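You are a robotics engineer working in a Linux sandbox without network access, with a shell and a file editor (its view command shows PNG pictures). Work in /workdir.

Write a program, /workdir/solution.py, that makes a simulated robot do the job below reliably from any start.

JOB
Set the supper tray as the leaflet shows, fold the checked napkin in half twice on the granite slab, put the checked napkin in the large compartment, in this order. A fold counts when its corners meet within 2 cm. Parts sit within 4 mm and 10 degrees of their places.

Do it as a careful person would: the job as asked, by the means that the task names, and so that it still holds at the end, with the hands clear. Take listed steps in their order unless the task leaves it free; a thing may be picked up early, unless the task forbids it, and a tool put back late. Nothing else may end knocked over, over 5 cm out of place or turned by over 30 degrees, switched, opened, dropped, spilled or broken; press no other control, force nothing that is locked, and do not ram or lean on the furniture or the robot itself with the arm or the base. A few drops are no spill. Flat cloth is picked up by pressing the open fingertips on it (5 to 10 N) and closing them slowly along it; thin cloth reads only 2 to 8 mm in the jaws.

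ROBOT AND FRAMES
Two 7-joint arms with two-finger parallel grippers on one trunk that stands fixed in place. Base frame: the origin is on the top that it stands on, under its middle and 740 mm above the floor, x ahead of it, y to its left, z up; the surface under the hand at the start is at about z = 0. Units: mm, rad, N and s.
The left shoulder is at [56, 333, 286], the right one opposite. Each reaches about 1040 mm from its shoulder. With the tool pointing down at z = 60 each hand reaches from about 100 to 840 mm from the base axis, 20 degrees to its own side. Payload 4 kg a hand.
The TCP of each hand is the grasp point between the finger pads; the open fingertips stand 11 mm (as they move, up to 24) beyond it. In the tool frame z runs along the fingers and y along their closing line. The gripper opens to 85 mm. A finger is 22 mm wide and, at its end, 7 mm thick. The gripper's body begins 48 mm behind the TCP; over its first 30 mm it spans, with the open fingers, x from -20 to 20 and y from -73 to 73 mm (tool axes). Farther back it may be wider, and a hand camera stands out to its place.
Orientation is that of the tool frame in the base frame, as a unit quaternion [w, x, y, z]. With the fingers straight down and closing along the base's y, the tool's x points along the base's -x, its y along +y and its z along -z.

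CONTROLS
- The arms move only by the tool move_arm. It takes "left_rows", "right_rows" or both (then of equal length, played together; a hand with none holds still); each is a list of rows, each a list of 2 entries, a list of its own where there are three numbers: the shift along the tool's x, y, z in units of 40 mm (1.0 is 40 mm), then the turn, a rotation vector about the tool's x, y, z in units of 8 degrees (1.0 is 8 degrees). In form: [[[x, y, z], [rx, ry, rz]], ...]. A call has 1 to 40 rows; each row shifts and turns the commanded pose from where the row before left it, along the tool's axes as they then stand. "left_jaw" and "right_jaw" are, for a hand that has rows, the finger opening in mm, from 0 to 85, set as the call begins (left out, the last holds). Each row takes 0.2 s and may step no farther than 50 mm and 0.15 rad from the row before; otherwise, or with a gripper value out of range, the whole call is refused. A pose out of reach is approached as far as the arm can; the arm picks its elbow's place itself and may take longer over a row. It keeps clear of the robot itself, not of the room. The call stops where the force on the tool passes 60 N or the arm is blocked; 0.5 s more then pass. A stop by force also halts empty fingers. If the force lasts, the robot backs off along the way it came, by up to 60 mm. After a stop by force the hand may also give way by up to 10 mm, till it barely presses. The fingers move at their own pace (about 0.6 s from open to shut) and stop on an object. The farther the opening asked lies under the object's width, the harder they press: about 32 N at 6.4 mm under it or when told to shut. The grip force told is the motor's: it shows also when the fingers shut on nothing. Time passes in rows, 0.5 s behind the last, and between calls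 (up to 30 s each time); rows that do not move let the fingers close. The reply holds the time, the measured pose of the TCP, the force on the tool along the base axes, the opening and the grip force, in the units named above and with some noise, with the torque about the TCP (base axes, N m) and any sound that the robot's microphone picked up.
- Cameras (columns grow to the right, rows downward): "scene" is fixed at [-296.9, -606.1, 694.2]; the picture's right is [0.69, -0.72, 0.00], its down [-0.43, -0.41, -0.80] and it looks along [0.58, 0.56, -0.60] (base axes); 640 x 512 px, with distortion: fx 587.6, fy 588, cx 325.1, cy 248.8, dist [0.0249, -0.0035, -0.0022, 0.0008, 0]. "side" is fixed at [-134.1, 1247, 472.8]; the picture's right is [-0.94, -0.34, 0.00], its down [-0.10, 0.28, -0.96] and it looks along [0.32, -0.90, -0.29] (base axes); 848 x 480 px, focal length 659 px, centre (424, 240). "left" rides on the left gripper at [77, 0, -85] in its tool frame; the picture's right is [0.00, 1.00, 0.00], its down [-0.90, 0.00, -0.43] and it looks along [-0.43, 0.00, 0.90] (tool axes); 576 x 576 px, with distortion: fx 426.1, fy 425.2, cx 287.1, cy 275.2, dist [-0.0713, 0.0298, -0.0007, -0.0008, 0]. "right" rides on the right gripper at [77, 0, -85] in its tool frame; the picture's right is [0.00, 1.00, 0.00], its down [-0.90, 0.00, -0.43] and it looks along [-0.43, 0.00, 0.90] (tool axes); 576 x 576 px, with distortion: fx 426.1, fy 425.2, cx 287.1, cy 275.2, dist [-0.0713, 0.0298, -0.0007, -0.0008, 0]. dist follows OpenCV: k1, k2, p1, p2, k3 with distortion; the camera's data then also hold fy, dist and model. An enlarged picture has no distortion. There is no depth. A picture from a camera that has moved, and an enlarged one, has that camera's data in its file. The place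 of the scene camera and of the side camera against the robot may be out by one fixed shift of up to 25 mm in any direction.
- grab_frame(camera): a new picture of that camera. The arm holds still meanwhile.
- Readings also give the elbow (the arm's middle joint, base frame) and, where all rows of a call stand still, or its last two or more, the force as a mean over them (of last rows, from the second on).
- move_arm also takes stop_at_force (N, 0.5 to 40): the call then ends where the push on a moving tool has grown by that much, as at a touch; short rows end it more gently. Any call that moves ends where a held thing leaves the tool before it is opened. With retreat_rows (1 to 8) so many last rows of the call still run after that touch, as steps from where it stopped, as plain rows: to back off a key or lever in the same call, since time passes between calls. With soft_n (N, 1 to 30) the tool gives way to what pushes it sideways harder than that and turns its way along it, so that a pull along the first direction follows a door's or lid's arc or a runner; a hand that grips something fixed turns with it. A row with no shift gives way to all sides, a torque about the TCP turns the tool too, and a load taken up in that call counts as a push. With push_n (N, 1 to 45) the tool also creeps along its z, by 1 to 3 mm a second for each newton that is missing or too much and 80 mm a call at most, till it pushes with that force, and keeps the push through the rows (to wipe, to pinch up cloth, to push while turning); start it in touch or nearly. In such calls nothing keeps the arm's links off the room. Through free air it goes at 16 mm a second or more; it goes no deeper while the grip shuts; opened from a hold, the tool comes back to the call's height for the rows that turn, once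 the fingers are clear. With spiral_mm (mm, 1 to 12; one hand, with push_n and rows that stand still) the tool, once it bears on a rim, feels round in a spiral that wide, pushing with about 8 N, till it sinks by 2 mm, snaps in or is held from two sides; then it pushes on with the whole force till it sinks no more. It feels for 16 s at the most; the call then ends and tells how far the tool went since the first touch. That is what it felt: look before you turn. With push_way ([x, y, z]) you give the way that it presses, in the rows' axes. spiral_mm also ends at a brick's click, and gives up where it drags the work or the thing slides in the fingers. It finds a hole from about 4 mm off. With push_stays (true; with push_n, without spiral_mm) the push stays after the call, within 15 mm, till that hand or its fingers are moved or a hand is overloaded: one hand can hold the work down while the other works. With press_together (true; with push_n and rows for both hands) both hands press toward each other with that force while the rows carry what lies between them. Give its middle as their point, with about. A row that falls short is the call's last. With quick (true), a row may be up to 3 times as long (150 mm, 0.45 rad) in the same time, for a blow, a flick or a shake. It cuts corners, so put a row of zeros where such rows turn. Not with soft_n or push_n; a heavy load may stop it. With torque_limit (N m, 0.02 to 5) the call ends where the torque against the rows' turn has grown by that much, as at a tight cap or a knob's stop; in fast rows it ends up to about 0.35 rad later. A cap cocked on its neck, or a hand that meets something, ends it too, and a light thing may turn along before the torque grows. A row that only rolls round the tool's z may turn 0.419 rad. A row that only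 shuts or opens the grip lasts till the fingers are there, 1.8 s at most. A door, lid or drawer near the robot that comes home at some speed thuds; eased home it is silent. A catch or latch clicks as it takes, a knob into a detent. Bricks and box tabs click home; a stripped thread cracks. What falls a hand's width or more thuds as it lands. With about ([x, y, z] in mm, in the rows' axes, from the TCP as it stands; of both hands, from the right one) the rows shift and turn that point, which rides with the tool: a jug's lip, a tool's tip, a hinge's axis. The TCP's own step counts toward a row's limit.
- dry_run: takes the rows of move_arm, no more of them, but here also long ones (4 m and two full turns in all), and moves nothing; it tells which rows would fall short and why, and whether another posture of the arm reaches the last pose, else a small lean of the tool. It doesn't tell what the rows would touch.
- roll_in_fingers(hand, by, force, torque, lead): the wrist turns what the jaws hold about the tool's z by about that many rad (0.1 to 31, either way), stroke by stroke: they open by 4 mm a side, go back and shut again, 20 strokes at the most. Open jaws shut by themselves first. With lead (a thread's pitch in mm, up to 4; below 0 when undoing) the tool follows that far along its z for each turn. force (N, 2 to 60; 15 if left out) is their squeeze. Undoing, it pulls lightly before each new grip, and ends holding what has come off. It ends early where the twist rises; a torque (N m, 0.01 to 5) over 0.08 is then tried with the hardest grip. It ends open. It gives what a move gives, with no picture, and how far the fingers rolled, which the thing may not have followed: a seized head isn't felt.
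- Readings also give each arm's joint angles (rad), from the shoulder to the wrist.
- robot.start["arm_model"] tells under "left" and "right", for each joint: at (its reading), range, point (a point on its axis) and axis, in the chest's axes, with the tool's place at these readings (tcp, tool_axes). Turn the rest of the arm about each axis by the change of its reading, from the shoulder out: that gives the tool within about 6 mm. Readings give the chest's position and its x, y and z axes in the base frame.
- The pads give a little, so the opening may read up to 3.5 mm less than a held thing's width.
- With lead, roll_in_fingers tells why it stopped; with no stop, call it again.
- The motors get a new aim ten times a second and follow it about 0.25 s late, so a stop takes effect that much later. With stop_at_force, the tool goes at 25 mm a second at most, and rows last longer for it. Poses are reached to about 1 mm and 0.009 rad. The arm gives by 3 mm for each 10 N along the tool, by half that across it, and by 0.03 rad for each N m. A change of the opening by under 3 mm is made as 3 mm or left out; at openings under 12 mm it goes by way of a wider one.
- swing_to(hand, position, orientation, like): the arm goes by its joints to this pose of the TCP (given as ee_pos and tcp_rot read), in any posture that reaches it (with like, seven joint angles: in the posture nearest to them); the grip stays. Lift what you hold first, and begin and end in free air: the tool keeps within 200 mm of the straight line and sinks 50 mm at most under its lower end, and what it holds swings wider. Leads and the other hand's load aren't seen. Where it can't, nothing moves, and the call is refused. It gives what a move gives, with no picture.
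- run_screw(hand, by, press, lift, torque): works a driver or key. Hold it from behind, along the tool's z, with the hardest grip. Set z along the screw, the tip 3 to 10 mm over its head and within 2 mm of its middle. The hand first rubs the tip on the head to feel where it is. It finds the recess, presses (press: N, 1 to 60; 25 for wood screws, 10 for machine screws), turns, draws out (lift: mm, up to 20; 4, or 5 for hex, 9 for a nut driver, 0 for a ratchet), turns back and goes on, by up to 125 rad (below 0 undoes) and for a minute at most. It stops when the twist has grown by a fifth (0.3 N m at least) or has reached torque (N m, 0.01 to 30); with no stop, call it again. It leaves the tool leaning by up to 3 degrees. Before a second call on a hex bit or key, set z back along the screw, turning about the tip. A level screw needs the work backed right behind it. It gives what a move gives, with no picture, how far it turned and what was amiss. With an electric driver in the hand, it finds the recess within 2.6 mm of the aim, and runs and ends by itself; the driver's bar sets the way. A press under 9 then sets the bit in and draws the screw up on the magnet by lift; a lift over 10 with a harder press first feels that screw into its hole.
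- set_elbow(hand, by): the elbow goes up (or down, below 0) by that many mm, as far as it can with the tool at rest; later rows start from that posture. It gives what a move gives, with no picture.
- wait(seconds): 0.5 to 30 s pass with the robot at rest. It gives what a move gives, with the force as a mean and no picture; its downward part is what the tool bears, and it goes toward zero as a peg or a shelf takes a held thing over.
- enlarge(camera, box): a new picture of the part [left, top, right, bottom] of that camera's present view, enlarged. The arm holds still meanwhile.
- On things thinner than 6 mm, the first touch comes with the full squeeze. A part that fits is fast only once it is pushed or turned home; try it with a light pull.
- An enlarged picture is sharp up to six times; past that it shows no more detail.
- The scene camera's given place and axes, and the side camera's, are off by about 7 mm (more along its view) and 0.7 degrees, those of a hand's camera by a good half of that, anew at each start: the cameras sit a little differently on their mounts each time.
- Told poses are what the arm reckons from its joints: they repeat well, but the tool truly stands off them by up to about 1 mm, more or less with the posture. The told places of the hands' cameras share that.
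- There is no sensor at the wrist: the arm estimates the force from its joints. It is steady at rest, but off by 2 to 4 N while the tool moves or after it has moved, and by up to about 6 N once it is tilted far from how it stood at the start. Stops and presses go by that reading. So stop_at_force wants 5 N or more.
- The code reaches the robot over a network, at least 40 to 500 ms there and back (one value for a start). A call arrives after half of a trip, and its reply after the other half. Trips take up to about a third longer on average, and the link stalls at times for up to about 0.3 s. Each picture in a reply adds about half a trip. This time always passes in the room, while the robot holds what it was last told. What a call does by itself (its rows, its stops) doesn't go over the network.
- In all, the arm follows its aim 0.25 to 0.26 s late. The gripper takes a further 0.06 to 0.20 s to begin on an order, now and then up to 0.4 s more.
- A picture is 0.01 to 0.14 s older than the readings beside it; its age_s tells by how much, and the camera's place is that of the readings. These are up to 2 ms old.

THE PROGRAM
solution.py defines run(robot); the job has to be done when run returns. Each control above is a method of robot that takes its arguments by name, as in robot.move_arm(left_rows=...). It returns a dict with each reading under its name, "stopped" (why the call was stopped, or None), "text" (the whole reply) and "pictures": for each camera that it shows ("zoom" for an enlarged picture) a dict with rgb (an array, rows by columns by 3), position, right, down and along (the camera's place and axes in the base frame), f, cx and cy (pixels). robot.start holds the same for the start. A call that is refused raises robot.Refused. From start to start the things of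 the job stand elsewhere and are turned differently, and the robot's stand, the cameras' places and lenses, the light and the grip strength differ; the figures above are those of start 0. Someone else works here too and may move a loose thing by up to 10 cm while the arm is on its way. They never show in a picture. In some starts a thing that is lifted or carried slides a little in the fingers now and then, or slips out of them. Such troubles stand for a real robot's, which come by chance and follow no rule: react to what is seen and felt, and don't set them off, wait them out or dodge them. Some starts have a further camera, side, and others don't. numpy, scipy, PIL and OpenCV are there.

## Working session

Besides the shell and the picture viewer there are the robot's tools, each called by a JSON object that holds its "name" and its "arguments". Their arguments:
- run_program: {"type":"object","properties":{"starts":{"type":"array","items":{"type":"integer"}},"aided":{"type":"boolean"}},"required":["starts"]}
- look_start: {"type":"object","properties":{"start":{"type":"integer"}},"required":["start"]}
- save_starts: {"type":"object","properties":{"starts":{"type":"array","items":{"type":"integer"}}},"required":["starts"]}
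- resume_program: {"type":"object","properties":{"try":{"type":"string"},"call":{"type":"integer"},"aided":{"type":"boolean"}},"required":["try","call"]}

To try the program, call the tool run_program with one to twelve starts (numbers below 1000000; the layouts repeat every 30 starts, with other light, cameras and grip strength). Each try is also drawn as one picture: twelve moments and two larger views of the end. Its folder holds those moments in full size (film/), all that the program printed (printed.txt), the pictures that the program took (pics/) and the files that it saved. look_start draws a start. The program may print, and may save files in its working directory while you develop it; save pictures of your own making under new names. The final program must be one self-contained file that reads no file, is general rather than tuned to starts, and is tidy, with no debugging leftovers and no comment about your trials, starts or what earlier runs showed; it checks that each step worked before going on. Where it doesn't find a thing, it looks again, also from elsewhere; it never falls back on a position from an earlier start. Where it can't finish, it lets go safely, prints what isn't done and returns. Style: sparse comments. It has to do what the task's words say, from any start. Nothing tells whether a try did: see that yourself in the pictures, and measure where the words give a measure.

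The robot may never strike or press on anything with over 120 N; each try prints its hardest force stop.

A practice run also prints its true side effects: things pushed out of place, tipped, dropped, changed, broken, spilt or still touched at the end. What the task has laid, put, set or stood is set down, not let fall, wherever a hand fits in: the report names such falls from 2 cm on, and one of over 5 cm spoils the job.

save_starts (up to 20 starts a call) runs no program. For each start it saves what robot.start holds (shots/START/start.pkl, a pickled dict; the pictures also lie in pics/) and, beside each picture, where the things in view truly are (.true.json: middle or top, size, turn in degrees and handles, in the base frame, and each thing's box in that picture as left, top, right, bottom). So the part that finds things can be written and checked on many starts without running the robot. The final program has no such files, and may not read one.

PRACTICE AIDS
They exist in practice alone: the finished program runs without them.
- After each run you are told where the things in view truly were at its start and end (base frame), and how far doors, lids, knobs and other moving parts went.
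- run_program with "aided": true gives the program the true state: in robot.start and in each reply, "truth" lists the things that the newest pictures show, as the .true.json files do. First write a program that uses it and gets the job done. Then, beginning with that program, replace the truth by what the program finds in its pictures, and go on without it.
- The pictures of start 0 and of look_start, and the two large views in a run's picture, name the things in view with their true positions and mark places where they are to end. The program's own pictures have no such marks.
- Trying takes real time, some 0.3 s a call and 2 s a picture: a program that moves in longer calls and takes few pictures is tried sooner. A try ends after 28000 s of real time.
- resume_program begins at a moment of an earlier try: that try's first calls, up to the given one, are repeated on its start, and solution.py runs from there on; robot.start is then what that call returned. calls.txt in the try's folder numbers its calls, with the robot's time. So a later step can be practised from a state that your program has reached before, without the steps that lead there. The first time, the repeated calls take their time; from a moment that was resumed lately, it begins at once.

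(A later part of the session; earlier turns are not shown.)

```bash
cd /workdir; cat dev/y0.py dev/yq.py dev/y4.py; cat tmp/build3.sh tmp/res.sh
```

```text
BASE = dict(phi=24, short=.96, rise=45, h=20, k=2, last=-15, tilt=38, bulge=0, ymid=0, roll=0, step=25, hd0=0)
pre = lambda W: [(W[0][0] + 50*UP, W[0][1])] + W
TT = ((38, 30), (30, 30), (30, 24), (22, 22), (14, 14), (6, 6))
SP = ('table', 'clutter')
def setup2(robot):
    for x in robot.start['truth']: TRUTH[x['name']] = x
    T = Table(robot); T.slab = np.array(TRUTH['granite slab']['top']); tray = T.slab + [-14, 370, 0]; room = T.room
    room.tray = np.array([tray[0], tray[1], -1.0]); room.leaflets = [(at(tray + [193, 46, 0], 0), -1.0), (at(tray + [193, 820, 0], 0), -1.0)]
    for p in T.parts:
        if NAMES[p.name] in TRUTH: T.note(p, tpose(p.name))
    return T
def see(T, H, near, dist, tag, z, truth_at=None):
    T.use(H); TAG[0] = tag
    V = H.look_at(at(near, z), dist, T.room.tray[2] + np.arange(0, 360, 90)); O = see_napkin(V, at(near, z)); O.view = V
    return O
def shot(H, tag): TAG[0] = tag; return H.picture()
def roll(H, F, g, held, P, target, z, flips, jaw, grip, tilts=TT):
    m, aa = (held - F.K1) @ F.v, (held - F.K1) @ F.u
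    def plan(t, fl):
        phi = np.radians(P['phi']); D = 2*((161.5 - m)*np.cos(phi) - aa*np.sin(phi))*P['short']
        return track5(roll2(F, g, target + aa*F.u + (10 - m)*F.v, D, dict(P, tilt=t[0], tend=t[1])), fl, z)
    b = H.easiest([(0.03*(70 - sum(t)), pre(plan(t, f)), f, t) for t in tilts for f in flips], jaw, spare=SP)
    if b is None: log('LOC unreachable'); return False
    _, W, fl, t = b; H.travel(W, jaw=jaw); grip(W[1], fl); shot(H, 'shut'); errs(F, 'shut', gap=H.gap, t=t)
    if H.gap < 1.2: H.stay(1, jaw=jaw); H.move(W[:1]); return False
    if H.move(W[2:], step=P['step']): log('LOC slipped')
    errs(F, 'held'); shot(H, 'held'); release(H, F.v, 0, z); return True
def corner_near(O, p): return at(O.corners[np.argmin(np.linalg.norm(O.corners - p, axis=1))], 0)
def fold1(T, H, order, du, dv, a=74, jaw=36, over=0, **P):
    O = see(T, H, T.slab, 520, 'flat', 9.5); C = own()[order]; K = [corner_near(O, c) for c in C]
    u = unit(K[1] - K[0] + K[3] - K[2]); v = unit(np.cross(UP, u)*np.sign(np.cross(u, K[2] - K[0])[2])); F = Fr(K[0], u, v, order)
    log('LOC vis', [[round((k - c) @ u), round((k - c) @ v)] for k, c in zip(K, C)], 'K3', [round((K[2] - K[0]) @ u), round((K[2] - K[0]) @ v)])
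    inner = at(O.edge(F.P(a, 0), v), 0) + (jaw + over)*v
    ok = roll(H, F, inner - jaw/2*v, inner + 2*v, dict(BASE, **P), K[2] + (du - 13)*u + (dv - 21)*v, 9.5, (90, -90), jaw, lambda pose, fl: pinch(H, pose, jaw))
    O = see(T, H, F.P(150, 220), 470, 'one', 12); L = errs(F, 'one')
    return F, O, ok and max(norm(L[0] - L[2]), norm(L[1] - L[3])) < 35
def side_of(O, out): return O.sides[int(np.round(wrap(heading(out) - O.yaw) / 90)) % 4]
def strip_frame(F, O, end=1):
    """crease ends M (moving), N (static)"""
    pts = side_of(O, -F.v); k, c = np.polyfit((pts - F.K1) @ F.u, (pts - F.K1) @ F.v, 1)
    v2 = unit(F.u + k*F.v)*(1 - 2*end); u2 = unit(F.v - k*F.u); mid = F.P(150, c + 150*k)
    ends = [mid + v2*((O.edge(mid + 25*u2, s*v2) - mid) @ v2) for s in (1, -1)]
    return at(ends[0], 0), at(ends[1], 0), u2, v2
def sym(H, F, inner, hd, flip, jaw, force, z):
    pinch(H, track5([(inner - jaw/2*way(hd), 0, hd, 0)], flip, z)[0], jaw, force)
def fold2c(T, H, F, O, a, depth, c, kind, du, dv, force=7, end=1, **P):
    M, N, u2, v2 = strip_frame(F, O, end); order = [F.order[j] for j in ((1, 0, 3, 2) if end else (0, 1, 2, 3))]; G = Fr(M, u2, v2, order)
    errs(G, 'strip', N=round((N - M) @ v2)); jaw = depth + c
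    inner = at(O.edge(M + a*v2, u2), 0) + depth*u2; still = kind == 1
    def grip(pose, fl):
        if kind == 'S': sym(H, G, inner, heading(u2), G.hd(0) + fl - heading(u2), jaw, force, 11)
        else: pinch2(H, G, inner, heading(u2), G.hd(0) + fl - heading(u2), jaw, 0, force, kind, 11)
    g = inner - jaw/2*u2*(1 - 0.85*still)
    return G, roll(H, G, g, g + 11*v2, dict(BASE, **{**dict(phi=30, short=.9, h=30, last=-8), **P}), N + du*u2 + dv*v2, 12, (0, 180), jaw, grip, TT[2:])
def fold2e(T, H, F, O, a, jaw, over, dh, still, du, dv, force=7, end=1, **P):
    M, N, u2, v2 = strip_frame(F, O, end); order = [F.order[j] for j in ((1, 0, 3, 2) if end else (0, 1, 2, 3))]; G = Fr(M + 158*u2, -u2, v2, order)
    errs(G, 'strip', N=round((N - M) @ v2)); inner = at(O.edge(G.P(a, 0), v2), 0) + (jaw + over)*v2
    def grip(pose, fl):
        if still == 'S': sym(H, G, inner, heading(v2), fl, jaw, force, 12)
        else: pinch2(H, G, inner, heading(v2), fl, jaw, dh, force, still, 12)
    drag = 0 if still == 1 else jaw/2
    return G, roll(H, G, inner - (jaw/2 if drag else 3)*v2, inner + 2*v2, dict(BASE, **{**dict(phi=10, short=.96, h=25, last=0), **P}), N + 158*u2 - du*u2 + (dv - drag)*v2, 12, (90, -90), jaw, grip)
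def stow(T, H, G, O, depth, c, kind, force=7):
    n = -G.v; n2 = way(T.room.tray[2] + 90); box = T.room.on_tray(COMPARTMENT); edge = at(O.edge(O.centre, G.v), 0); L = 160 - depth
    inner = edge - depth*n; jaw = depth + c; g = inner + jaw/2*n*(1 - 0.85*(kind == 1)); g2 = box + (88 - depth)*n2; options = []; spin = wrap(heading(n2) - heading(n))
    Z = lambda p, h, t, f, s=0: (lambda R: (at(p, h) - TIP*R[:, 2], R))(turn(np.cross(UP, n2), t) @ tool(heading(n) + f + s*spin))
    for f, t in product((90, -90), (30, 20, 10, 0)):
        W = [Z(g, 70, 0, f), Z(g, 11, 0, f), Z(g, 50, 0, f), Z(g - 30*n, 120, 0, f), Z(g - 70*n, L + 50, 0, f), Z(g2 - (L + 90)*n2, L + 50, t*0.3, f, 1), Z(g2 - (L + 40)*n2, L + 10, t*0.5, f, 1), Z(g2 - 70*n2, 60, t, f, 1), Z(g2 - 25*n2, 32, t*0.7, f, 1), Z(g2, 12, 0, f, 1)]
        options.append((0.02*(45 - t), W, f, t))
    b = H.easiest(options, jaw, spare=SP + ('tray',))
    if b is None: log('LOC unreachable stow'); return False
    W = b[1]; H.travel(W, jaw=jaw)
    if kind == 'S': sym(H, G, inner, heading(-n), 180 + b[2], jaw, force, 13)
    else: pinch2(H, G, inner, heading(-n), 180 + b[2], jaw, 0, force, kind, 13)
    shot(H, 'c-shut'); errs(G, 'c-shut', gap=H.gap, t=b[3])
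    if H.gap < 1.2: H.stay(1, jaw=jaw); H.move(W[:1]); return False
    if H.move(W[2:], step=25): log('LOC slipped')
    H.stay(1, jaw=30); p, R = H.pose; H.move([(p + 70*UP, R)], step=20)
    TAG[0] = 'end'; H.look_at(at(box, 10), 330); errs(G, 'c-end', off=(at(TRUTH['checked napkin']['centre'], 0) - box)[:2].round().tolist()); return True
def config(T):
    y = T.slab[1]; L, R = T.hands
    return (R, [1, 2, 0, 3]) if y < -700 else (R, [3, 0, 2, 1]) if y < -400 else (R, [1, 2, 0, 3]) if y < -220 else (L, [1, 2, 0, 3])
def tips(g, head, W, flip, side=1):
    """rows: ahead, aside (left if side=1), z, yaw (toward aside), tilt, pitch"""
    out = []
    for a, l, z, y, t, *r in W:
        hd = head + side*y; R = turn(np.cross(UP, way(hd)), t) @ turn(way(hd), r[0] if r else 0) @ tool(hd + flip)
        out.append((g + a*way(head) + side*l*way(head + 90) + z*UP - TIP*R[:, 2], R))
    return out
def fold1w(T, H, order, a, step, W, off, jaw=36):
    O = see(T, H, T.slab, 520, 'flat', 9.5); C = own()[order]; K = [corner_near(O, c) for c in C]
    u = unit(K[1] - K[0] + K[3] - K[2]); side = -np.sign(np.cross(u, K[2] - K[0])[2]); v = -side*np.cross(UP, u); F = Fr(K[0], u, v, order)
    g = at(O.edge(F.P(a, 0), v), 9.5) + jaw/2*v; n = len(W)
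    rows = [(0, 0, 0, 0, 0)] + [(w[1] + off[1]*(i + 1)/n, w[0] + off[0]*(i + 1)/n, *w[2:]) for i, w in enumerate(W)]
    b = H.easiest([(0, pre(tips(g, heading(v), rows, f, side))) for f in (90, -90)], jaw, spare=SP)
    if b is None: log('LOC unreachable'); return F, O, False
    W = b[1]; H.travel(W, jaw=jaw); pinch(H, W[1], jaw); errs(F, 'shut', gap=H.gap)
    if H.move(W[2:], step=step): log('LOC slipped')
    errs(F, 'held'); release(H, F.v, 0, 9.5)
    O = see(T, H, F.P(150, 220), 470, 'one', 12); L = errs(F, 'one')
    return F, O, max(norm(L[0] - L[2]), norm(L[1] - L[3])) < 35
def lay(L, t=35): return [(0, 0, L + 20, 0, 0), (-130, 0, L + 20, 0, 0), (-50, 0, L - 20, 0, t*0.3), (80, 0, 45, 0, t*0.85), (130, 0, 14, 0, t)]
def let_go(H, fwd, opening, dist, up):
    H.stay(1, jaw=opening); p, R = H.pose; H.move([(p + dist*fwd + up*UP, R), (p + (dist + 20)*fwd + (up + 60)*UP, R)], step=15)
def fold2m(T, H, F, O, jaw, inset, da=0, force=7, rel=(16, 45, 12), tmax=45):
    M, N, u2, v2 = strip_frame(F, O, 0); mid = (M + N)/2; free = at(O.edge(mid, -u2), 0); p = free - inset*u2
    ends = [at(O.edge(p, s*v2), 0) for s in (1, -1)]; g = at((ends[0] + ends[1])/2, 10.5); options = []
    for s, f, t in product((1, -1), (90, -90), (tmax, tmax - 10, tmax - 20, tmax - 30)):
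        options.append((0.02*(45 - t), pre(tips(g + s*da*v2, heading(s*v2), [(0, 0, 0, 0, 0)] + lay(160 - jaw/2, t), f)), s, t))
    b = H.easiest(options, jaw, spare=SP)
    if b is None: log('LOC unreachable'); return None, False
    _, W, s, t = b; G = Fr(g, s*v2, u2, [F.order[j] for j in ((0, 1, 2, 3) if s > 0 else (1, 0, 3, 2))]); errs(G, 'strip', s=s, t=t, w=round(norm(free - mid)))
    H.travel(W, jaw=jaw); pinch(H, W[1], jaw, force); errs(G, 'shut', gap=H.gap)
    if H.gap < 1.2: H.stay(1, jaw=jaw); H.move(W[:1]); return G, False
    H.move(W[2:4], step=30); errs(G, 'hang', z=own()[G.order, 2].round().tolist(), gap=H.gap); zoom_at(H, 'scene', H.pose[0] - 80*UP, 420)
    if H.move(W[4:], step=30): log('LOC slipped')
    errs(G, 'laid'); zoom_at(H, 'scene', H.pose[0] - 80*G.u, 420); let_go(H, G.u, *rel)
    return G, True
def drag(H, p, d, along, jaw=80, force=5, z=9.5):
    """two open fingertips, in line along `along`, draw the cloth by d"""
    tip = reach_of_tips(jaw); hd = heading(along) + 90
    path = lambda f: [(at(p, z + 45 + tip), tool(hd + f)), (at(p, z + 2 + tip), tool(hd + f)), (at(p + d, z + tip), tool(hd + f)), (at(p + d, z + 45 + tip), tool(hd + f))]
    b = H.easiest([(abs(H.polar(path(f)[0])[3] - H.polar(H.pose)[3])/900, path(f)) for f in (0, 180)], jaw, spare=SP)
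    if b is None: log('LOC unreachable drag'); return
    W = b[1]; H.travel(W, jaw=jaw); H.move(W[1:2], step=25); H.stay(3, push_n=force); q, R = H.pose
    H.move([(q + d, R)], step=8, push_n=force, settle=1); q, R = H.pose
    H.move([(q + 45*UP, R)], step=25)
def scoop_poses(rim, n, theta, jaw, flip, pts):
    """poses that put the lower pad's tip edge at (inward, height) from the rim's foot"""
    R = turn(np.cross(UP, n), -theta) @ tool(heading(n) + flip); c = np.cos(np.radians(theta))*n + np.sin(np.radians(theta))*UP
    return [(at(rim + a*n, h) - reach_of_tips(jaw)*R[:, 2] + jaw/2*c, R) for a, h in pts]
def rim_of(T, v):
    n = way(-1 + 90*np.round((heading(v) + 1)/90)); return at(T.slab, 0) - 193*n, n
def frame_of(O, order):
    K = [corner_near(O, c) for c in own()[order]]
    u = unit(K[1] - K[0] + K[3] - K[2]); side = -np.sign(np.cross(u, K[2] - K[0])[2]); F = Fr(K[0], u, -side*np.cross(UP, u), order); F.K, F.side = K, side; return F
def scoop(H, W, jaw):
    H.travel(W, jaw=jaw); H.move(W[1:2], step=15, settle=1); H.move(W[2:5], step=3); H.stay(1, jaw=0)
def fold1s(T, H, order, a, du=0, dv=0, theta=42, want=9, **P):
    P = dict(BASE, t0=-theta, **P); O = see(T, H, T.slab, 520, 'flat', 9.5); F = frame_of(O, order); rim, n = rim_of(T, F.v)
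    for _ in range(3):
        e = at(O.edge(F.P(a, 0), F.v), 0); o = (rim - e) @ n
        if abs(o - want) < 3.5: break
        drag(H, at(O.edge(F.P(161, 0), F.v), 0) + 48*n, (o - want - 1)*n, F.u)
        O = see(T, H, T.slab - 40*n, 520, 'flat', 9.5); F = frame_of(O, order)
    z0 = 7*np.sin(np.radians(theta)) + 1; jaw = 24; m = o + 8; options = []
    for t, fl in product(TT, (90, -90)):
        S = scoop_poses(e + o*n, n, theta, jaw, fl, [(-o - 9, 60), (-o - 9, z0), (-3, z0), (0, z0 + 9), (4, z0 + 9)]); g = at(S[-1][0] + TIP*S[-1][1][:, 2], 0)
        phi = np.radians(P['phi']); D = 2*((161.5 - m)*np.cos(phi) - a*np.sin(phi))*P['short']
        options.append((0.03*(70 - sum(t)), S + track5(roll2(F, g, F.K[2] + (a + du)*F.u + (dv + 8 - m)*F.v, D, dict(P, tilt=t[0], tend=t[1])), fl, 9.5)[1:], t))
    b = H.easiest(options, jaw, spare=SP)
    if b is None: log('LOC unreachable'); return F, O, False
    W = b[1]; scoop(H, W, jaw); shot(H, 'shut'); errs(F, 'shut', gap=H.gap, t=b[2], o=round(o))
    if H.gap < 0.5: return F, O, False
    stop = H.move(W[5:], step=P['step'])
    if stop: log('LOC slipped', stop, H.gap)
    errs(F, 'held'); zoom_at(H, 'scene', at(F.P(161, 240), 10), 480); release(H, F.v, 0, 9.5)
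    O = see(T, H, F.P(150, 220), 470, 'one', 12); L = errs(F, 'one')
    return F, O, max(norm(L[0] - L[2]), norm(L[1] - L[3])) < 35
V1 = [(25, 24), (25, 32), (50, 24), (74, 24), (74, 17), (110, 14)]
def run(robot):
    T = setup2(robot); H = T.hands[1]; i = (start_no()//30) % 12; a, phi = V1[i % 6]; order = [[1, 0, 2, 3], [1, 2, 0, 3]][i//6]; log('LOC variant', a, phi, order)
    fold1s(T, H, order, a, phi=phi, last=0)
#!/bin/bash
cd /workdir; cat dev/[a-f]_*.py dev/xn.py dev/xp.py dev/y0.py dev/yq.py dev/$1.py > solution.py
#!/bin/bash
cd /workdir; for d in runs/$1_*; do echo "${d##*start} $(grep -h '^LOC variant' $d/log.txt | cut -c13-)"; grep -h -E "^LOC (${2:-one|two|shut|c-end|c-shut|strip|unreach|slipped|trouble})" $d/log.txt | cut -c5-200 | sed "s/, /,/g;s/'//g;s/^/   /"; grep -h -A12 Traceback $d/printed.txt; done
```

```bash
cd /workdir; bash tmp/build3.sh y4; for s in 7763 7740 7741 7583; do (timeout 250 python tmp/mock.py $s >/dev/null 2>&1; echo $s; grep LOC tmp/mk_start$s/log.txt | cut -c1-150 | head -12); done; cat tmp/mock.py | head -60
```

```text
7763
LOC variant 25 24 [1, 2, 0, 3]
LOC use  ('right', array([ 357., -153.,   -1.]), array([0., 0., 0., 0., 0., 0.])) #8
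LOC unreachable
7740
LOC variant 25 24 [1, 2, 0, 3]
LOC use  ('right', array([357., 130.,  -1.]), array([0., 0., 0., 0., 0., 0.])) #8
LOC unreachable
7741
LOC variant 25 24 [1, 2, 0, 3]
LOC use  ('right', array([ 357., -436.,   -1.]), array([0., 0., 0., 0., 0., 0.])) #8
LOC unreachable
7583
LOC variant 25 24 [1, 0, 2, 3]
LOC use  ('right', array([ 357., -153.,   -1.]), array([0., 0., 0., 0., 0., 0.])) #8
LOC shut [[14, 0], [337, 7], [0, 323], [324, 330]] top 11 [14, -323] [13, -323] sp 461 {'gap': 4.0, 't': (14, 14), 'o': -26}
LOC held [[14, 0], [337, 7], [0, 323], [324, 330]] top 11 [14, -323] [13, -323] sp 461 
LOC one [[0, 303], [324, 310], [0, 303], [324, 310]] top 11 [0, 0] [0, 0] sp 324 
import pickle,sys,os,importlib.util,numpy as np,json,cv2,time
from scipy.spatial.transform import Rotation
spec=importlib.util.spec_from_file_location('solution','/workdir/solution.py')
os.makedirs('/workdir/tmp/mk_start%s'%sys.argv[1],exist_ok=True); os.chdir('/workdir/tmp/mk_start%s'%sys.argv[1]); open('log.txt','w').close()
S=importlib.util.module_from_spec(spec); spec.loader.exec_module(S)
class Robot:
    class Refused(Exception): pass
    def __init__(s,n):
        s.start=pickle.load(open('/workdir/shots/%d/start.pkl'%(n%30),'rb')); s.r=dict(s.start); s.ch={h:S.Chain(s.start,h) for h in('left','right')}; s.n=0
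        s.t0=list({t['name']:t for c in ('right','left','scene','side') for t in json.load(open('/workdir/shots/%d/pics/000_%s.true.json'%(n%30,c)))['things']}.values()); s.held=None
        s.c=np.array([t for t in s.t0 if t['name']=='checked napkin'][0]['own_corners']); s.start['truth']=s.truth(); s.rows=0
    def truth(s):
        out=[dict(t) for t in s.t0]
        for t in out:
            if t['name']=='checked napkin': t['own_corners']=s.c.tolist()
        return out
    def out(s,text=""):
        s.c[:,2]=30 if os.environ.get("UP") else s.c[:,2]
        s.r.update(text=text,stopped=None,truth=s.truth()); return dict(s.r)
    def put(s,h,p,R,q):
        x,y,z,w=Rotation.from_matrix(R).as_quat(); s.r[h+'_ee_pos']=p.round(1).tolist(); s.r[h+'_tcp_rot']=[w,x,y,z]; s.r[h+'_joint angles']=q.tolist()
    def move_arm(s,**k):
        for h in('left','right'):
            if h+'_rows' not in k: continue
            p=np.array(s.r[h+'_ee_pos'])
            w,x,y,z=s.r[h+'_tcp_rot']; R=Rotation.from_quat([x,y,z,w]).as_matrix()
            W={'soup cup':5,'soup cup cover':22,'relish dish':51,'salt pot':31,'pepper pot':31,'beech soup spoon':12}
            near=min((t for t in s.t0 if t['name'] in W),key=lambda t:abs(np.linalg.norm((t['centre']-p-15*R[:,2])[:2])-39*(t['name']=='soup cup')))
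            if s.held and k.get(h+'_jaw',0)>5:
                t=s.held[0]; z0=66 if 'cover' in t['name'] else 6; t['centre'][2]=z0+t['size'][2]/2; t['foot_top_z']=[z0,z0+t['size'][2]]; s.held=None; s.r[h+'_finger_gap']=k[h+'_jaw']
            elif k.get(h+'_jaw',9)<5 and np.linalg.norm(near['centre']-p)<75:
                s.held=(near,R.T@(near['centre']-p),near['yaw']-S.heading(R[:,1])); s.r[h+'_finger_gap']=W[near['name']]
            elif h+'_jaw' in k:
                if s.r[h+'_finger_gap']>5 and k[h+'_jaw']<5: s.g=p
                if s.r[h+'_finger_gap']<5 and k[h+'_jaw']>5 and p[2]<80:
                    d=(p-s.g)[:2]; ax=int(abs(d[1])>abs(d[0])); sg=np.sign(d[ax]); c=s.c.copy()
                    if s.n<2:
                        for i in range(4):
                            if (c[i,ax]-c[:,ax].mean())*sg<0:
                                j=min((j for j in range(4) if (c[j,ax]-c[:,ax].mean())*sg>0),key=lambda j:abs(c[j,1-ax]-c[i,1-ax])); s.c[i]=c[j]
                        s.c[:,ax]-=20*sg
                    s.n+=1
                s.r[h+'_finger_gap']=max(k[h+'_jaw'],4.0)
            w,x,y,z=s.r[h+'_tcp_rot']; R=Rotation.from_quat([x,y,z,w]).as_matrix(); q=np.array([s.r[h+'_joint angles']])
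            assert 1<=len(k[h+'_rows'])<=40
            for d,r in k[h+'_rows']:
                assert np.linalg.norm(d)*40<=50 and np.linalg.norm(r)*8<=8.6; s.rows+=1
                p=p+R@np.array(d)*40; R=R@Rotation.from_rotvec(np.radians(8*np.array(r))).as_matrix(); q,_,_=s.ch[h].approach(q,(p,R),3)
            s.put(h,p,R,q[0])
            if s.held: t=s.held[0]; t['centre']=(p+R@s.held[1]).tolist(); t['yaw']=s.held[2]+S.heading(R[:,1])
        return s.out()
    def swing_to(s,hand,position,orientation,like):
        w,x,y,z=orientation; s.put(hand,np.array(position),Rotation.from_quat([x,y,z,w]).as_matrix(),np.array(like)); return s.out()
    def grab_frame(s,camera): return {'pictures':{camera:s.start['pictures'].get(camera)},'truth':s.truth(),'text':''}
    def enlarge(s,camera,box): return {'pictures':{'zoom':s.start['pictures'].get(camera)},'truth':s.truth(),'text':''}
R=Robot(int(sys.argv[1]))
def fake(view,near,half=270):
    c=R.c.copy(); lo,hi=c.min(0),c.max(0); mid=np.array([t for t in R.t0 if t['name']=='granite slab'][0]['top'])
    for ax in (0,1):
        if hi[ax]-lo[ax]<100:
```

```bash
cd /workdir; cat dev/c_cloth.py; sed -n 1,75p dev/b_view.py; cat dev/y1.py dev/y2.py; cat tmp/tagm.py
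```

```text
class Outline:
    """The napkin's outline: four sides, each a curve round a rectangle."""

    def __init__(self, centre, yaw, sides):
        self.sides = sides
        self.corners = []
        for k in range(4):
            (a, b), (c, d) = sides[k][[-8, -1]], sides[(k + 1) % 4][[7, 0]]
            ahead, back = unit(unit(b - a) + way(yaw + 90 * k + 90)), unit(unit(d - c) + way(yaw + 90 * k))
            self.corners.append(b + ahead * np.linalg.solve(np.array([ahead[:2], -back[:2]]).T, (d - b)[:2])[0])
        self.corners = np.array(self.corners)
        self.centre, self.yaw = centre, yaw
        self.points = np.concatenate([np.vstack([s, c]) for s, c in zip(sides, self.corners)])
        self.size = np.array([np.median(sides[k] @ way(yaw + 90 * k)) - np.median(sides[k + 2] @ way(yaw + 90 * k))
                              for k in (0, 1)])

    def edge(self, near, inward):
        """The point of the outline that lies in line with `near` along `inward`."""
        side = self.sides[int(np.round(wrap(heading(-inward) - self.yaw) / 90)) % 4]
        aside = np.abs((side - near) @ np.cross(UP, inward))
        return near + inward * np.mean((side[aside < aside.min() + 9] - near) @ inward)


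def see_napkin(view, near, half=270):
    """The outline of the checked cloth near a point, or None."""
    points = grid(near, 0, half)
    rgb, free = view.sample(points, view.colours(0.9)), view.sample(points, view.free) > 0
    red, green, blue = np.moveaxis(rgb + 1, -1, 0)
    checks = ((red - 2 * green + blue) / (red + green + blue) > 0.22) & (red > 1.9 * green) & (red > 40) & free
    checks = cv2.morphologyEx(checks.astype(np.uint8), cv2.MORPH_OPEN, disc(2))
    count, labels = cv2.connectedComponents(cv2.dilate(checks, disc(15)))
    if count < 2:
        return None
    cloth = checks * (labels == 1 + np.argmax(np.bincount(labels[checks > 0])[1:]))
    if cloth.sum() < 1500:
        return None
    middle, size, yaw = cv2.minAreaRect(points[cloth > 0][:, :2].astype(np.float32))
    centre, size = at(middle, near[2]), np.array(size) / 2

    # A colour table learnt inside and outside the red checks tells cloth from ground.
    hull = cv2.fillConvexPoly(np.zeros_like(checks), cv2.convexHull(cv2.findNonZero(cloth)), 1)
    away = cv2.distanceTransform(1 - hull, cv2.DIST_L2, 3)
    shade = np.log(rgb + 1)
    cells = np.stack([(shade[..., 0] - shade[..., 1]) * 30 + 8, (shade[..., 1] - shade[..., 2]) * 30 + 12,
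                      shade[..., 1] * 9 - 15], axis=-1)
    cells = np.ravel_multi_index(tuple(np.moveaxis(cells.astype(int), -1, 0)), (64, 40, 40), mode="clip")
    inside, outside = (ndimage.gaussian_filter(np.bincount(cells[m], minlength=102400).reshape(64, 40, 40)
                                               / max(m.sum(), 1), 1.0).ravel()
                       for m in ((hull > 0) & free, (away > 14) & (away < 45) & free))
    vote = ((inside - outside) / (inside + outside + 2e-6))[cells].astype(np.float32) * free

    sides, seen = [], []
    for k in range(4):
        out, depth, length = yaw + 90 * k, size[k % 2], size[1 - k % 2]
        band = grid(centre + (depth - 10) * way(out), out, (36, max(length - 12, 12)))
        cell = (band - points[0, 0]).astype(np.float32)
        votes = cv2.remap(vote, cell[..., 1], cell[..., 0], cv2.INTER_LINEAR)
        gain = ndimage.gaussian_filter1d(np.cumsum(votes, axis=0), 7, axis=1, mode="nearest")
        best = ndimage.gaussian_filter1d(np.argmax(gain, axis=0) + 0.5, 4, mode="nearest")
        sides.append((band[0] + best[:, None] * way(out))[::3])
        seen.append(view.sample((sides[-1] + 4 * way(out))[None], view.free).mean())
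    outline = Outline(centre, yaw, sides)
    outline.whole = min(seen) > 0.9
    return outline


class View:
    """A picture from a hand's camera, with the camera's place and lens."""

    def __init__(self, picture, hand):
        self.hand = hand
        self.rgb = np.ascontiguousarray(picture["rgb"], np.uint8)
        axes = np.array([picture["right"], picture["down"], picture["along"]], float)
        self.told = np.array(picture["position"], float), Rotation.from_matrix(axes.T).as_matrix()
        self.focal = np.array([picture["f"], picture.get("fy", picture["f"])], float)
        self.centre = np.array([picture["cx"], picture["cy"]], float) - 0.5
        self.dist = np.array(picture.get("dist", np.zeros(5)), float)
        self.seat(hand.mount)
        self.free = np.ones(self.rgb.shape[:2], np.uint8)
        for box in hand_boxes(hand.gap)[:7]:
            corners = (np.array(list(product(*box))) - CAMERA) @ CAMERA_AXES
            self.hide(corners @ self.told[1].T + self.told[0], 9)
        self.free = cv2.erode(self.free, disc(1), borderValue=0)

    def hide(self, points, margin=4):
        """Leaves out what a convex body covers."""
        if ((points - self.position) @ self.axes[:, 2]).min() > 5:
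            hull = cv2.convexHull(self.project(points).astype(np.int32))
            cv2.fillConvexPoly(self.free, hull, 0)
            cv2.polylines(self.free, [hull], True, 0, 2 * margin)

    def seat(self, mount):
        """Corrects the told place by a shift and a turn (degrees) in the camera's axes."""
        self.position = self.told[0] + self.told[1] @ mount[:3]
        self.axes = self.told[1] @ Rotation.from_rotvec(np.radians(mount[3:])).as_matrix()

    def project(self, points):
        local = (np.asarray(points, float) - self.position) @ self.axes
        xy = local[..., :2] / np.maximum(local[..., 2:], 1.0)
        x, y = xy[..., 0], xy[..., 1]
        r2 = np.minimum(x * x + y * y, 1.6)
        k1, k2, p1, p2, k3 = self.dist
        radial = 1 + r2 * (k1 + r2 * (k2 + r2 * k3))
        bent = np.stack([x * radial + 2 * p1 * x * y + p2 * (r2 + 2 * x * x),
                         y * radial + 2 * p2 * x * y + p1 * (r2 + 2 * y * y)], axis=-1)
        return np.clip(bent * self.focal + self.centre, -9999, 9999)

    def rays(self, pixels):
        flat = ((np.asarray(pixels, float) - self.centre) / self.focal).reshape(-1, 1, 2)
        xy = cv2.undistortPoints(flat, np.eye(3), self.dist).reshape(np.shape(pixels))
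        return np.concatenate([xy, np.ones_like(xy[..., :1])], axis=-1) @ self.axes.T

    def locate(self, pixels, z):
        """Where the pixels' rays meet the level z."""
        rays = self.rays(pixels)
        return self.position + rays * ((z - self.position[2]) / np.minimum(rays[..., 2:], -1e-3))

    def sample(self, points, image=None):
        image = self.rgb if image is None else image
        pixels = self.project(points).astype(np.float32)
        return cv2.remap(image, pixels[..., 0], pixels[..., 1], cv2.INTER_LINEAR)

    def colours(self, blur=0.6):
        return cv2.GaussianBlur(self.rgb.astype(np.float32), (0, 0), blur) + 1

    def balanced(self, blur=0.6):
        """The colours as shares of the table's."""
        return self.colours(blur) / self.hand.wood

    def across(self, points, normals, axis=UP):
        """The pixels of edges that lie square to `axis`, and their normals in the picture."""
        pixels = self.project(points)
        tangents = self.project(points + np.cross(axis, normals)) - pixels
        across = tangents[:, ::-1] * [1, -1] / np.maximum(np.linalg.norm(tangents, axis=1), 1e-6)[:, None]
        return pixels, across * np.sign(np.sum((self.project(points + normals) - pixels) * across, axis=1))[:, None]


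def hues(rgb):
    """Red against green and green against blue."""
V2 = [('c', 16, 32, 8, 'S'), ('c', 16, 40, 8, 'S'), ('c', 30, 32, 8, 0), ('c', 16, 26, 8, 'S'), ('c', 16, 32, -2, 'S'), ('c', 16, 48, 8, 0),
      ('e', 30, 42, 4, 2, 0), ('e', 80, 42, 3, 2, 0), ('e', 30, 42, 4, 3, 1), ('e', 80, 70, 8, 0, 'S'), ('e', 125, 44, 2, 0, 'S'), ('e', 45, 58, 3, 2.5, 0)]
V3 = [(32, 10, 'S'), (40, 10, 'S'), (26, 10, 'S')]
def run(robot):
    T = setup2(robot); H, order = config(T); i = (start_no()//30) % 12; v2, v3 = V2[i], V3[i % 3]; du = (0, 3)[i % 2]*(i < 6); log('LOC variant', du, v2, v3)
    F, O, ok = fold1(T, H, order, du, -8)
    if not ok: return
    for _ in range(2):
        G, ok = fold2c(T, H, F, O, *v2[1:], -12, -5) if v2[0] == 'c' else fold2e(T, H, F, O, *v2[1:], 0, 0)
        if ok: break
        O = see(T, H, F.P(150, 220), 470, 'one', 12)
    else: return
    for _ in range(2):
        O = see(T, H, G.P(80, 235), 380, 'two', 16); L = errs(G, 'two')
        if max(norm(a - b) for a, b in combinations(L, 2)) > 130 or stow(T, H, G, O, *v3): break
GV = [(30, 40, 4, 2, 0, 7), (30, 40, 3, 0, 'S', 7), (30, 44, -4, 3.5, 0, 7), (35, 70, 8, 0, 'S', 7), (30, 40, -4, 3, 'S', 10), (30, 56, 4, 2, 'S', 10),
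      (130, 44, 2, 0, 'S', 7), (30, 50, -6, 5, 1, 10), (45, 50, 16, 0, 'S', 10), (30, 36, 3, 1.5, 'S', 4), (80, 44, 4, 2, 'S', 7), (30, 80, 10, 0, 0, 10)]
def tilted(H, inner, hd, flip, jaw, dh, force, z):
    t = -np.degrees(np.arcsin(dh/jaw)); pinch(H, track5([(inner - jaw/2*way(hd), -dh/2, hd, t)], flip, z)[0], jaw, force)
def run(robot):
    T = setup2(robot); H, order = config(T); i = (start_no()//30) % 12; log('LOC variant', i)
    F, O, ok = fold1(T, H, order, -1, -8)
    if not ok: return
    for n in range(8):
        k = (i + 5*n) % 12; a, jaw, over, dh, still, force = GV[k]; end = (n + 1) % 2
        M, N, u2, v2 = strip_frame(F, O, end); G = Fr(M + 158*u2, -u2, v2, [F.order[j] for j in ((1, 0, 3, 2) if end else (0, 1, 2, 3))]); G.K1 = at(own()[G.order[2]], 0)
        inner = at(O.edge(G.P(a, 0), v2), 0) + (jaw + over)*v2; L0 = loc(G)
        b = H.easiest([(0, pre(track5([(inner - jaw/2*v2, 0, heading(v2), 0)], f, 12)), f) for f in (90, -90)], jaw, spare=SP)
        if b is None: log('LOC unreachable'); continue
        H.travel(b[1], jaw=jaw)
        if still == 'S': tilted(H, inner, heading(v2), b[2], jaw, dh, force, 12)
        else: pinch2(H, G, inner, heading(v2), b[2], jaw, dh, force, still, 12)
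        gap = H.gap; L1 = loc(G); p, R = H.pose; H.move([(p + 40*UP + 12*v2, R)], step=20); shot(H, 'lift'); L2 = loc(G); gap2 = H.gap
        back = v2*(0 if still == 1 else jaw/2); H.move([(p + 3*UP, R)], step=20); H.stay(1, jaw=jaw); H.move([(p + 60*UP, R)], step=25)
        O = see(T, H, F.P(150, 220), 470, 'one', 12); L3 = loc(G); d = lambda L: (L[0] - L[2])[:2].round().astype(int).tolist()
        log('LOC try', k, GV[k], 'n', n, 'gap', gap, gap2, 'z', L2[[0, 2], 2], 'pair', d(L0), d(L3), 'slide', round(L1[3, 1] - L0[3, 1]))
import sys,glob,pickle,cv2,numpy as np; sys.path.insert(0,'/workdir/tmp'); from mont import mont
run,cols,size=sys.argv[1],int(sys.argv[2]),int(sys.argv[3]); tags=sys.argv[4].split(','); only=sys.argv[5:]; ims=[];lb=[]
for d in sorted(glob.glob('/workdir/runs/%s_*'%run),key=lambda d:int(d.split('start')[1])):
    if only and not any(d.endswith(o) for o in only): continue
    V=[]
    with open(d+'/views.pkl','rb') as f:
        while True:
            try: V.append(pickle.load(f))
            except EOFError: break
    P=[p for p in sorted(glob.glob(d+'/pics/*.png'),key=lambda p:int(p.split('/')[-1].split('_')[0])) if '/000_' not in p]; Hd=[p for p in P if p.endswith(('left.png','right.png'))]; Z=[p for p in P if p.endswith('zoom.png')]
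    for t in tags:
        fs=[Z[int(t[1:])]] if t[0]=='#' and int(t[1:])<len(Z) else Z if t=='zoom' else [p for p,v in zip(Hd,V) if v['tag']==t]
        for p in fs:
            im=cv2.imread(p); h,w=im.shape[:2]; im=im[:,(w-h)//2:(w+h)//2] if w>h else im[:440,68:508] if t not in('shut','held','lift','c-shut') else im
            ims.append(cv2.resize(im,(size,size),interpolation=cv2.INTER_AREA)); lb.append(d.split('start')[1]+' '+t)
mont(ims,'/workdir/tmp/m1.png',cols,1,lb)
```

```bash
cd /workdir; python tmp/tagm.py 033 4 400 'one' ; ls runs | grep -E '^03[34]'; bash tmp/res.sh 033 'one' | head -40
```

```text
033_start6843
033_start6873
033_start6903
033_start6933
033_start6963
033_start6993
033_start7022
033_start7052
033_start7082
033_start7112
033_start7142
033_start7172
034_start7203
034_start7233
034_start7263
034_start7293
034_start7323
034_start7353
6843 (44, 73) [3, 0, 2, 1]
   one [[-11,290],[298,324],[-13,306],[310,314]] top 26 [2,-16] [-12,11] sp 323 
6873 (60, 73) [3, 0, 2, 1]
   one [[-11,289],[298,324],[-14,303],[309,312]] top 26 [3,-15] [-12,12] sp 323 
6903 (76, 73) [3, 0, 2, 1]
   one [[-13,291],[296,330],[-12,306],[312,312]] top 26 [-1,-14] [-16,18] sp 325 
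6933 (52, 88) [3, 0, 2, 1]
   one [[-10,292],[298,329],[-13,305],[310,315]] top 27 [3,-13] [-13,14] sp 323 
6963 (52, 60) [3, 0, 2, 1]
   one [[75,184],[285,325],[-10,312],[314,309]] top 27 [85,-128] [-29,17] sp 323 
6993 (36, 80) [3, 0, 2, 1]
   one [[-15,291],[292,335],[-13,304],[309,313]] top 26 [-2,-13] [-18,22] sp 325 
7022 (44, 73) [1, 2, 0, 3]
   one [[-20,291],[294,250],[-18,303],[306,311]] top 30 [-2,-12] [-12,-61] sp 326 
7052 (60, 73) [1, 2, 0, 3]
   one [[-13,295],[293,226],[-16,308],[307,315]] top 31 [4,-13] [-13,-90] sp 323 
7082 (76, 73) [1, 2, 0, 3]
   one [[-14,295],[299,316],[-20,302],[303,313]] top 25 [5,-8] [-4,4] sp 323 
7112 (52, 88) [1, 2, 0, 3]
   one [[-15,293],[296,234],[-19,305],[304,315]] top 37 [4,-12] [-8,-81] sp 323 
7142 (52, 60) [1, 2, 0, 3]
   one [[-15,294],[296,233],[-18,308],[305,316]] top 36 [3,-14] [-10,-82] sp 323 
7172 (36, 80) [1, 2, 0, 3]
   one [[-13,294],[298,238],[-18,302],[306,313]] top 31 [5,-8] [-8,-75] sp 324 
```

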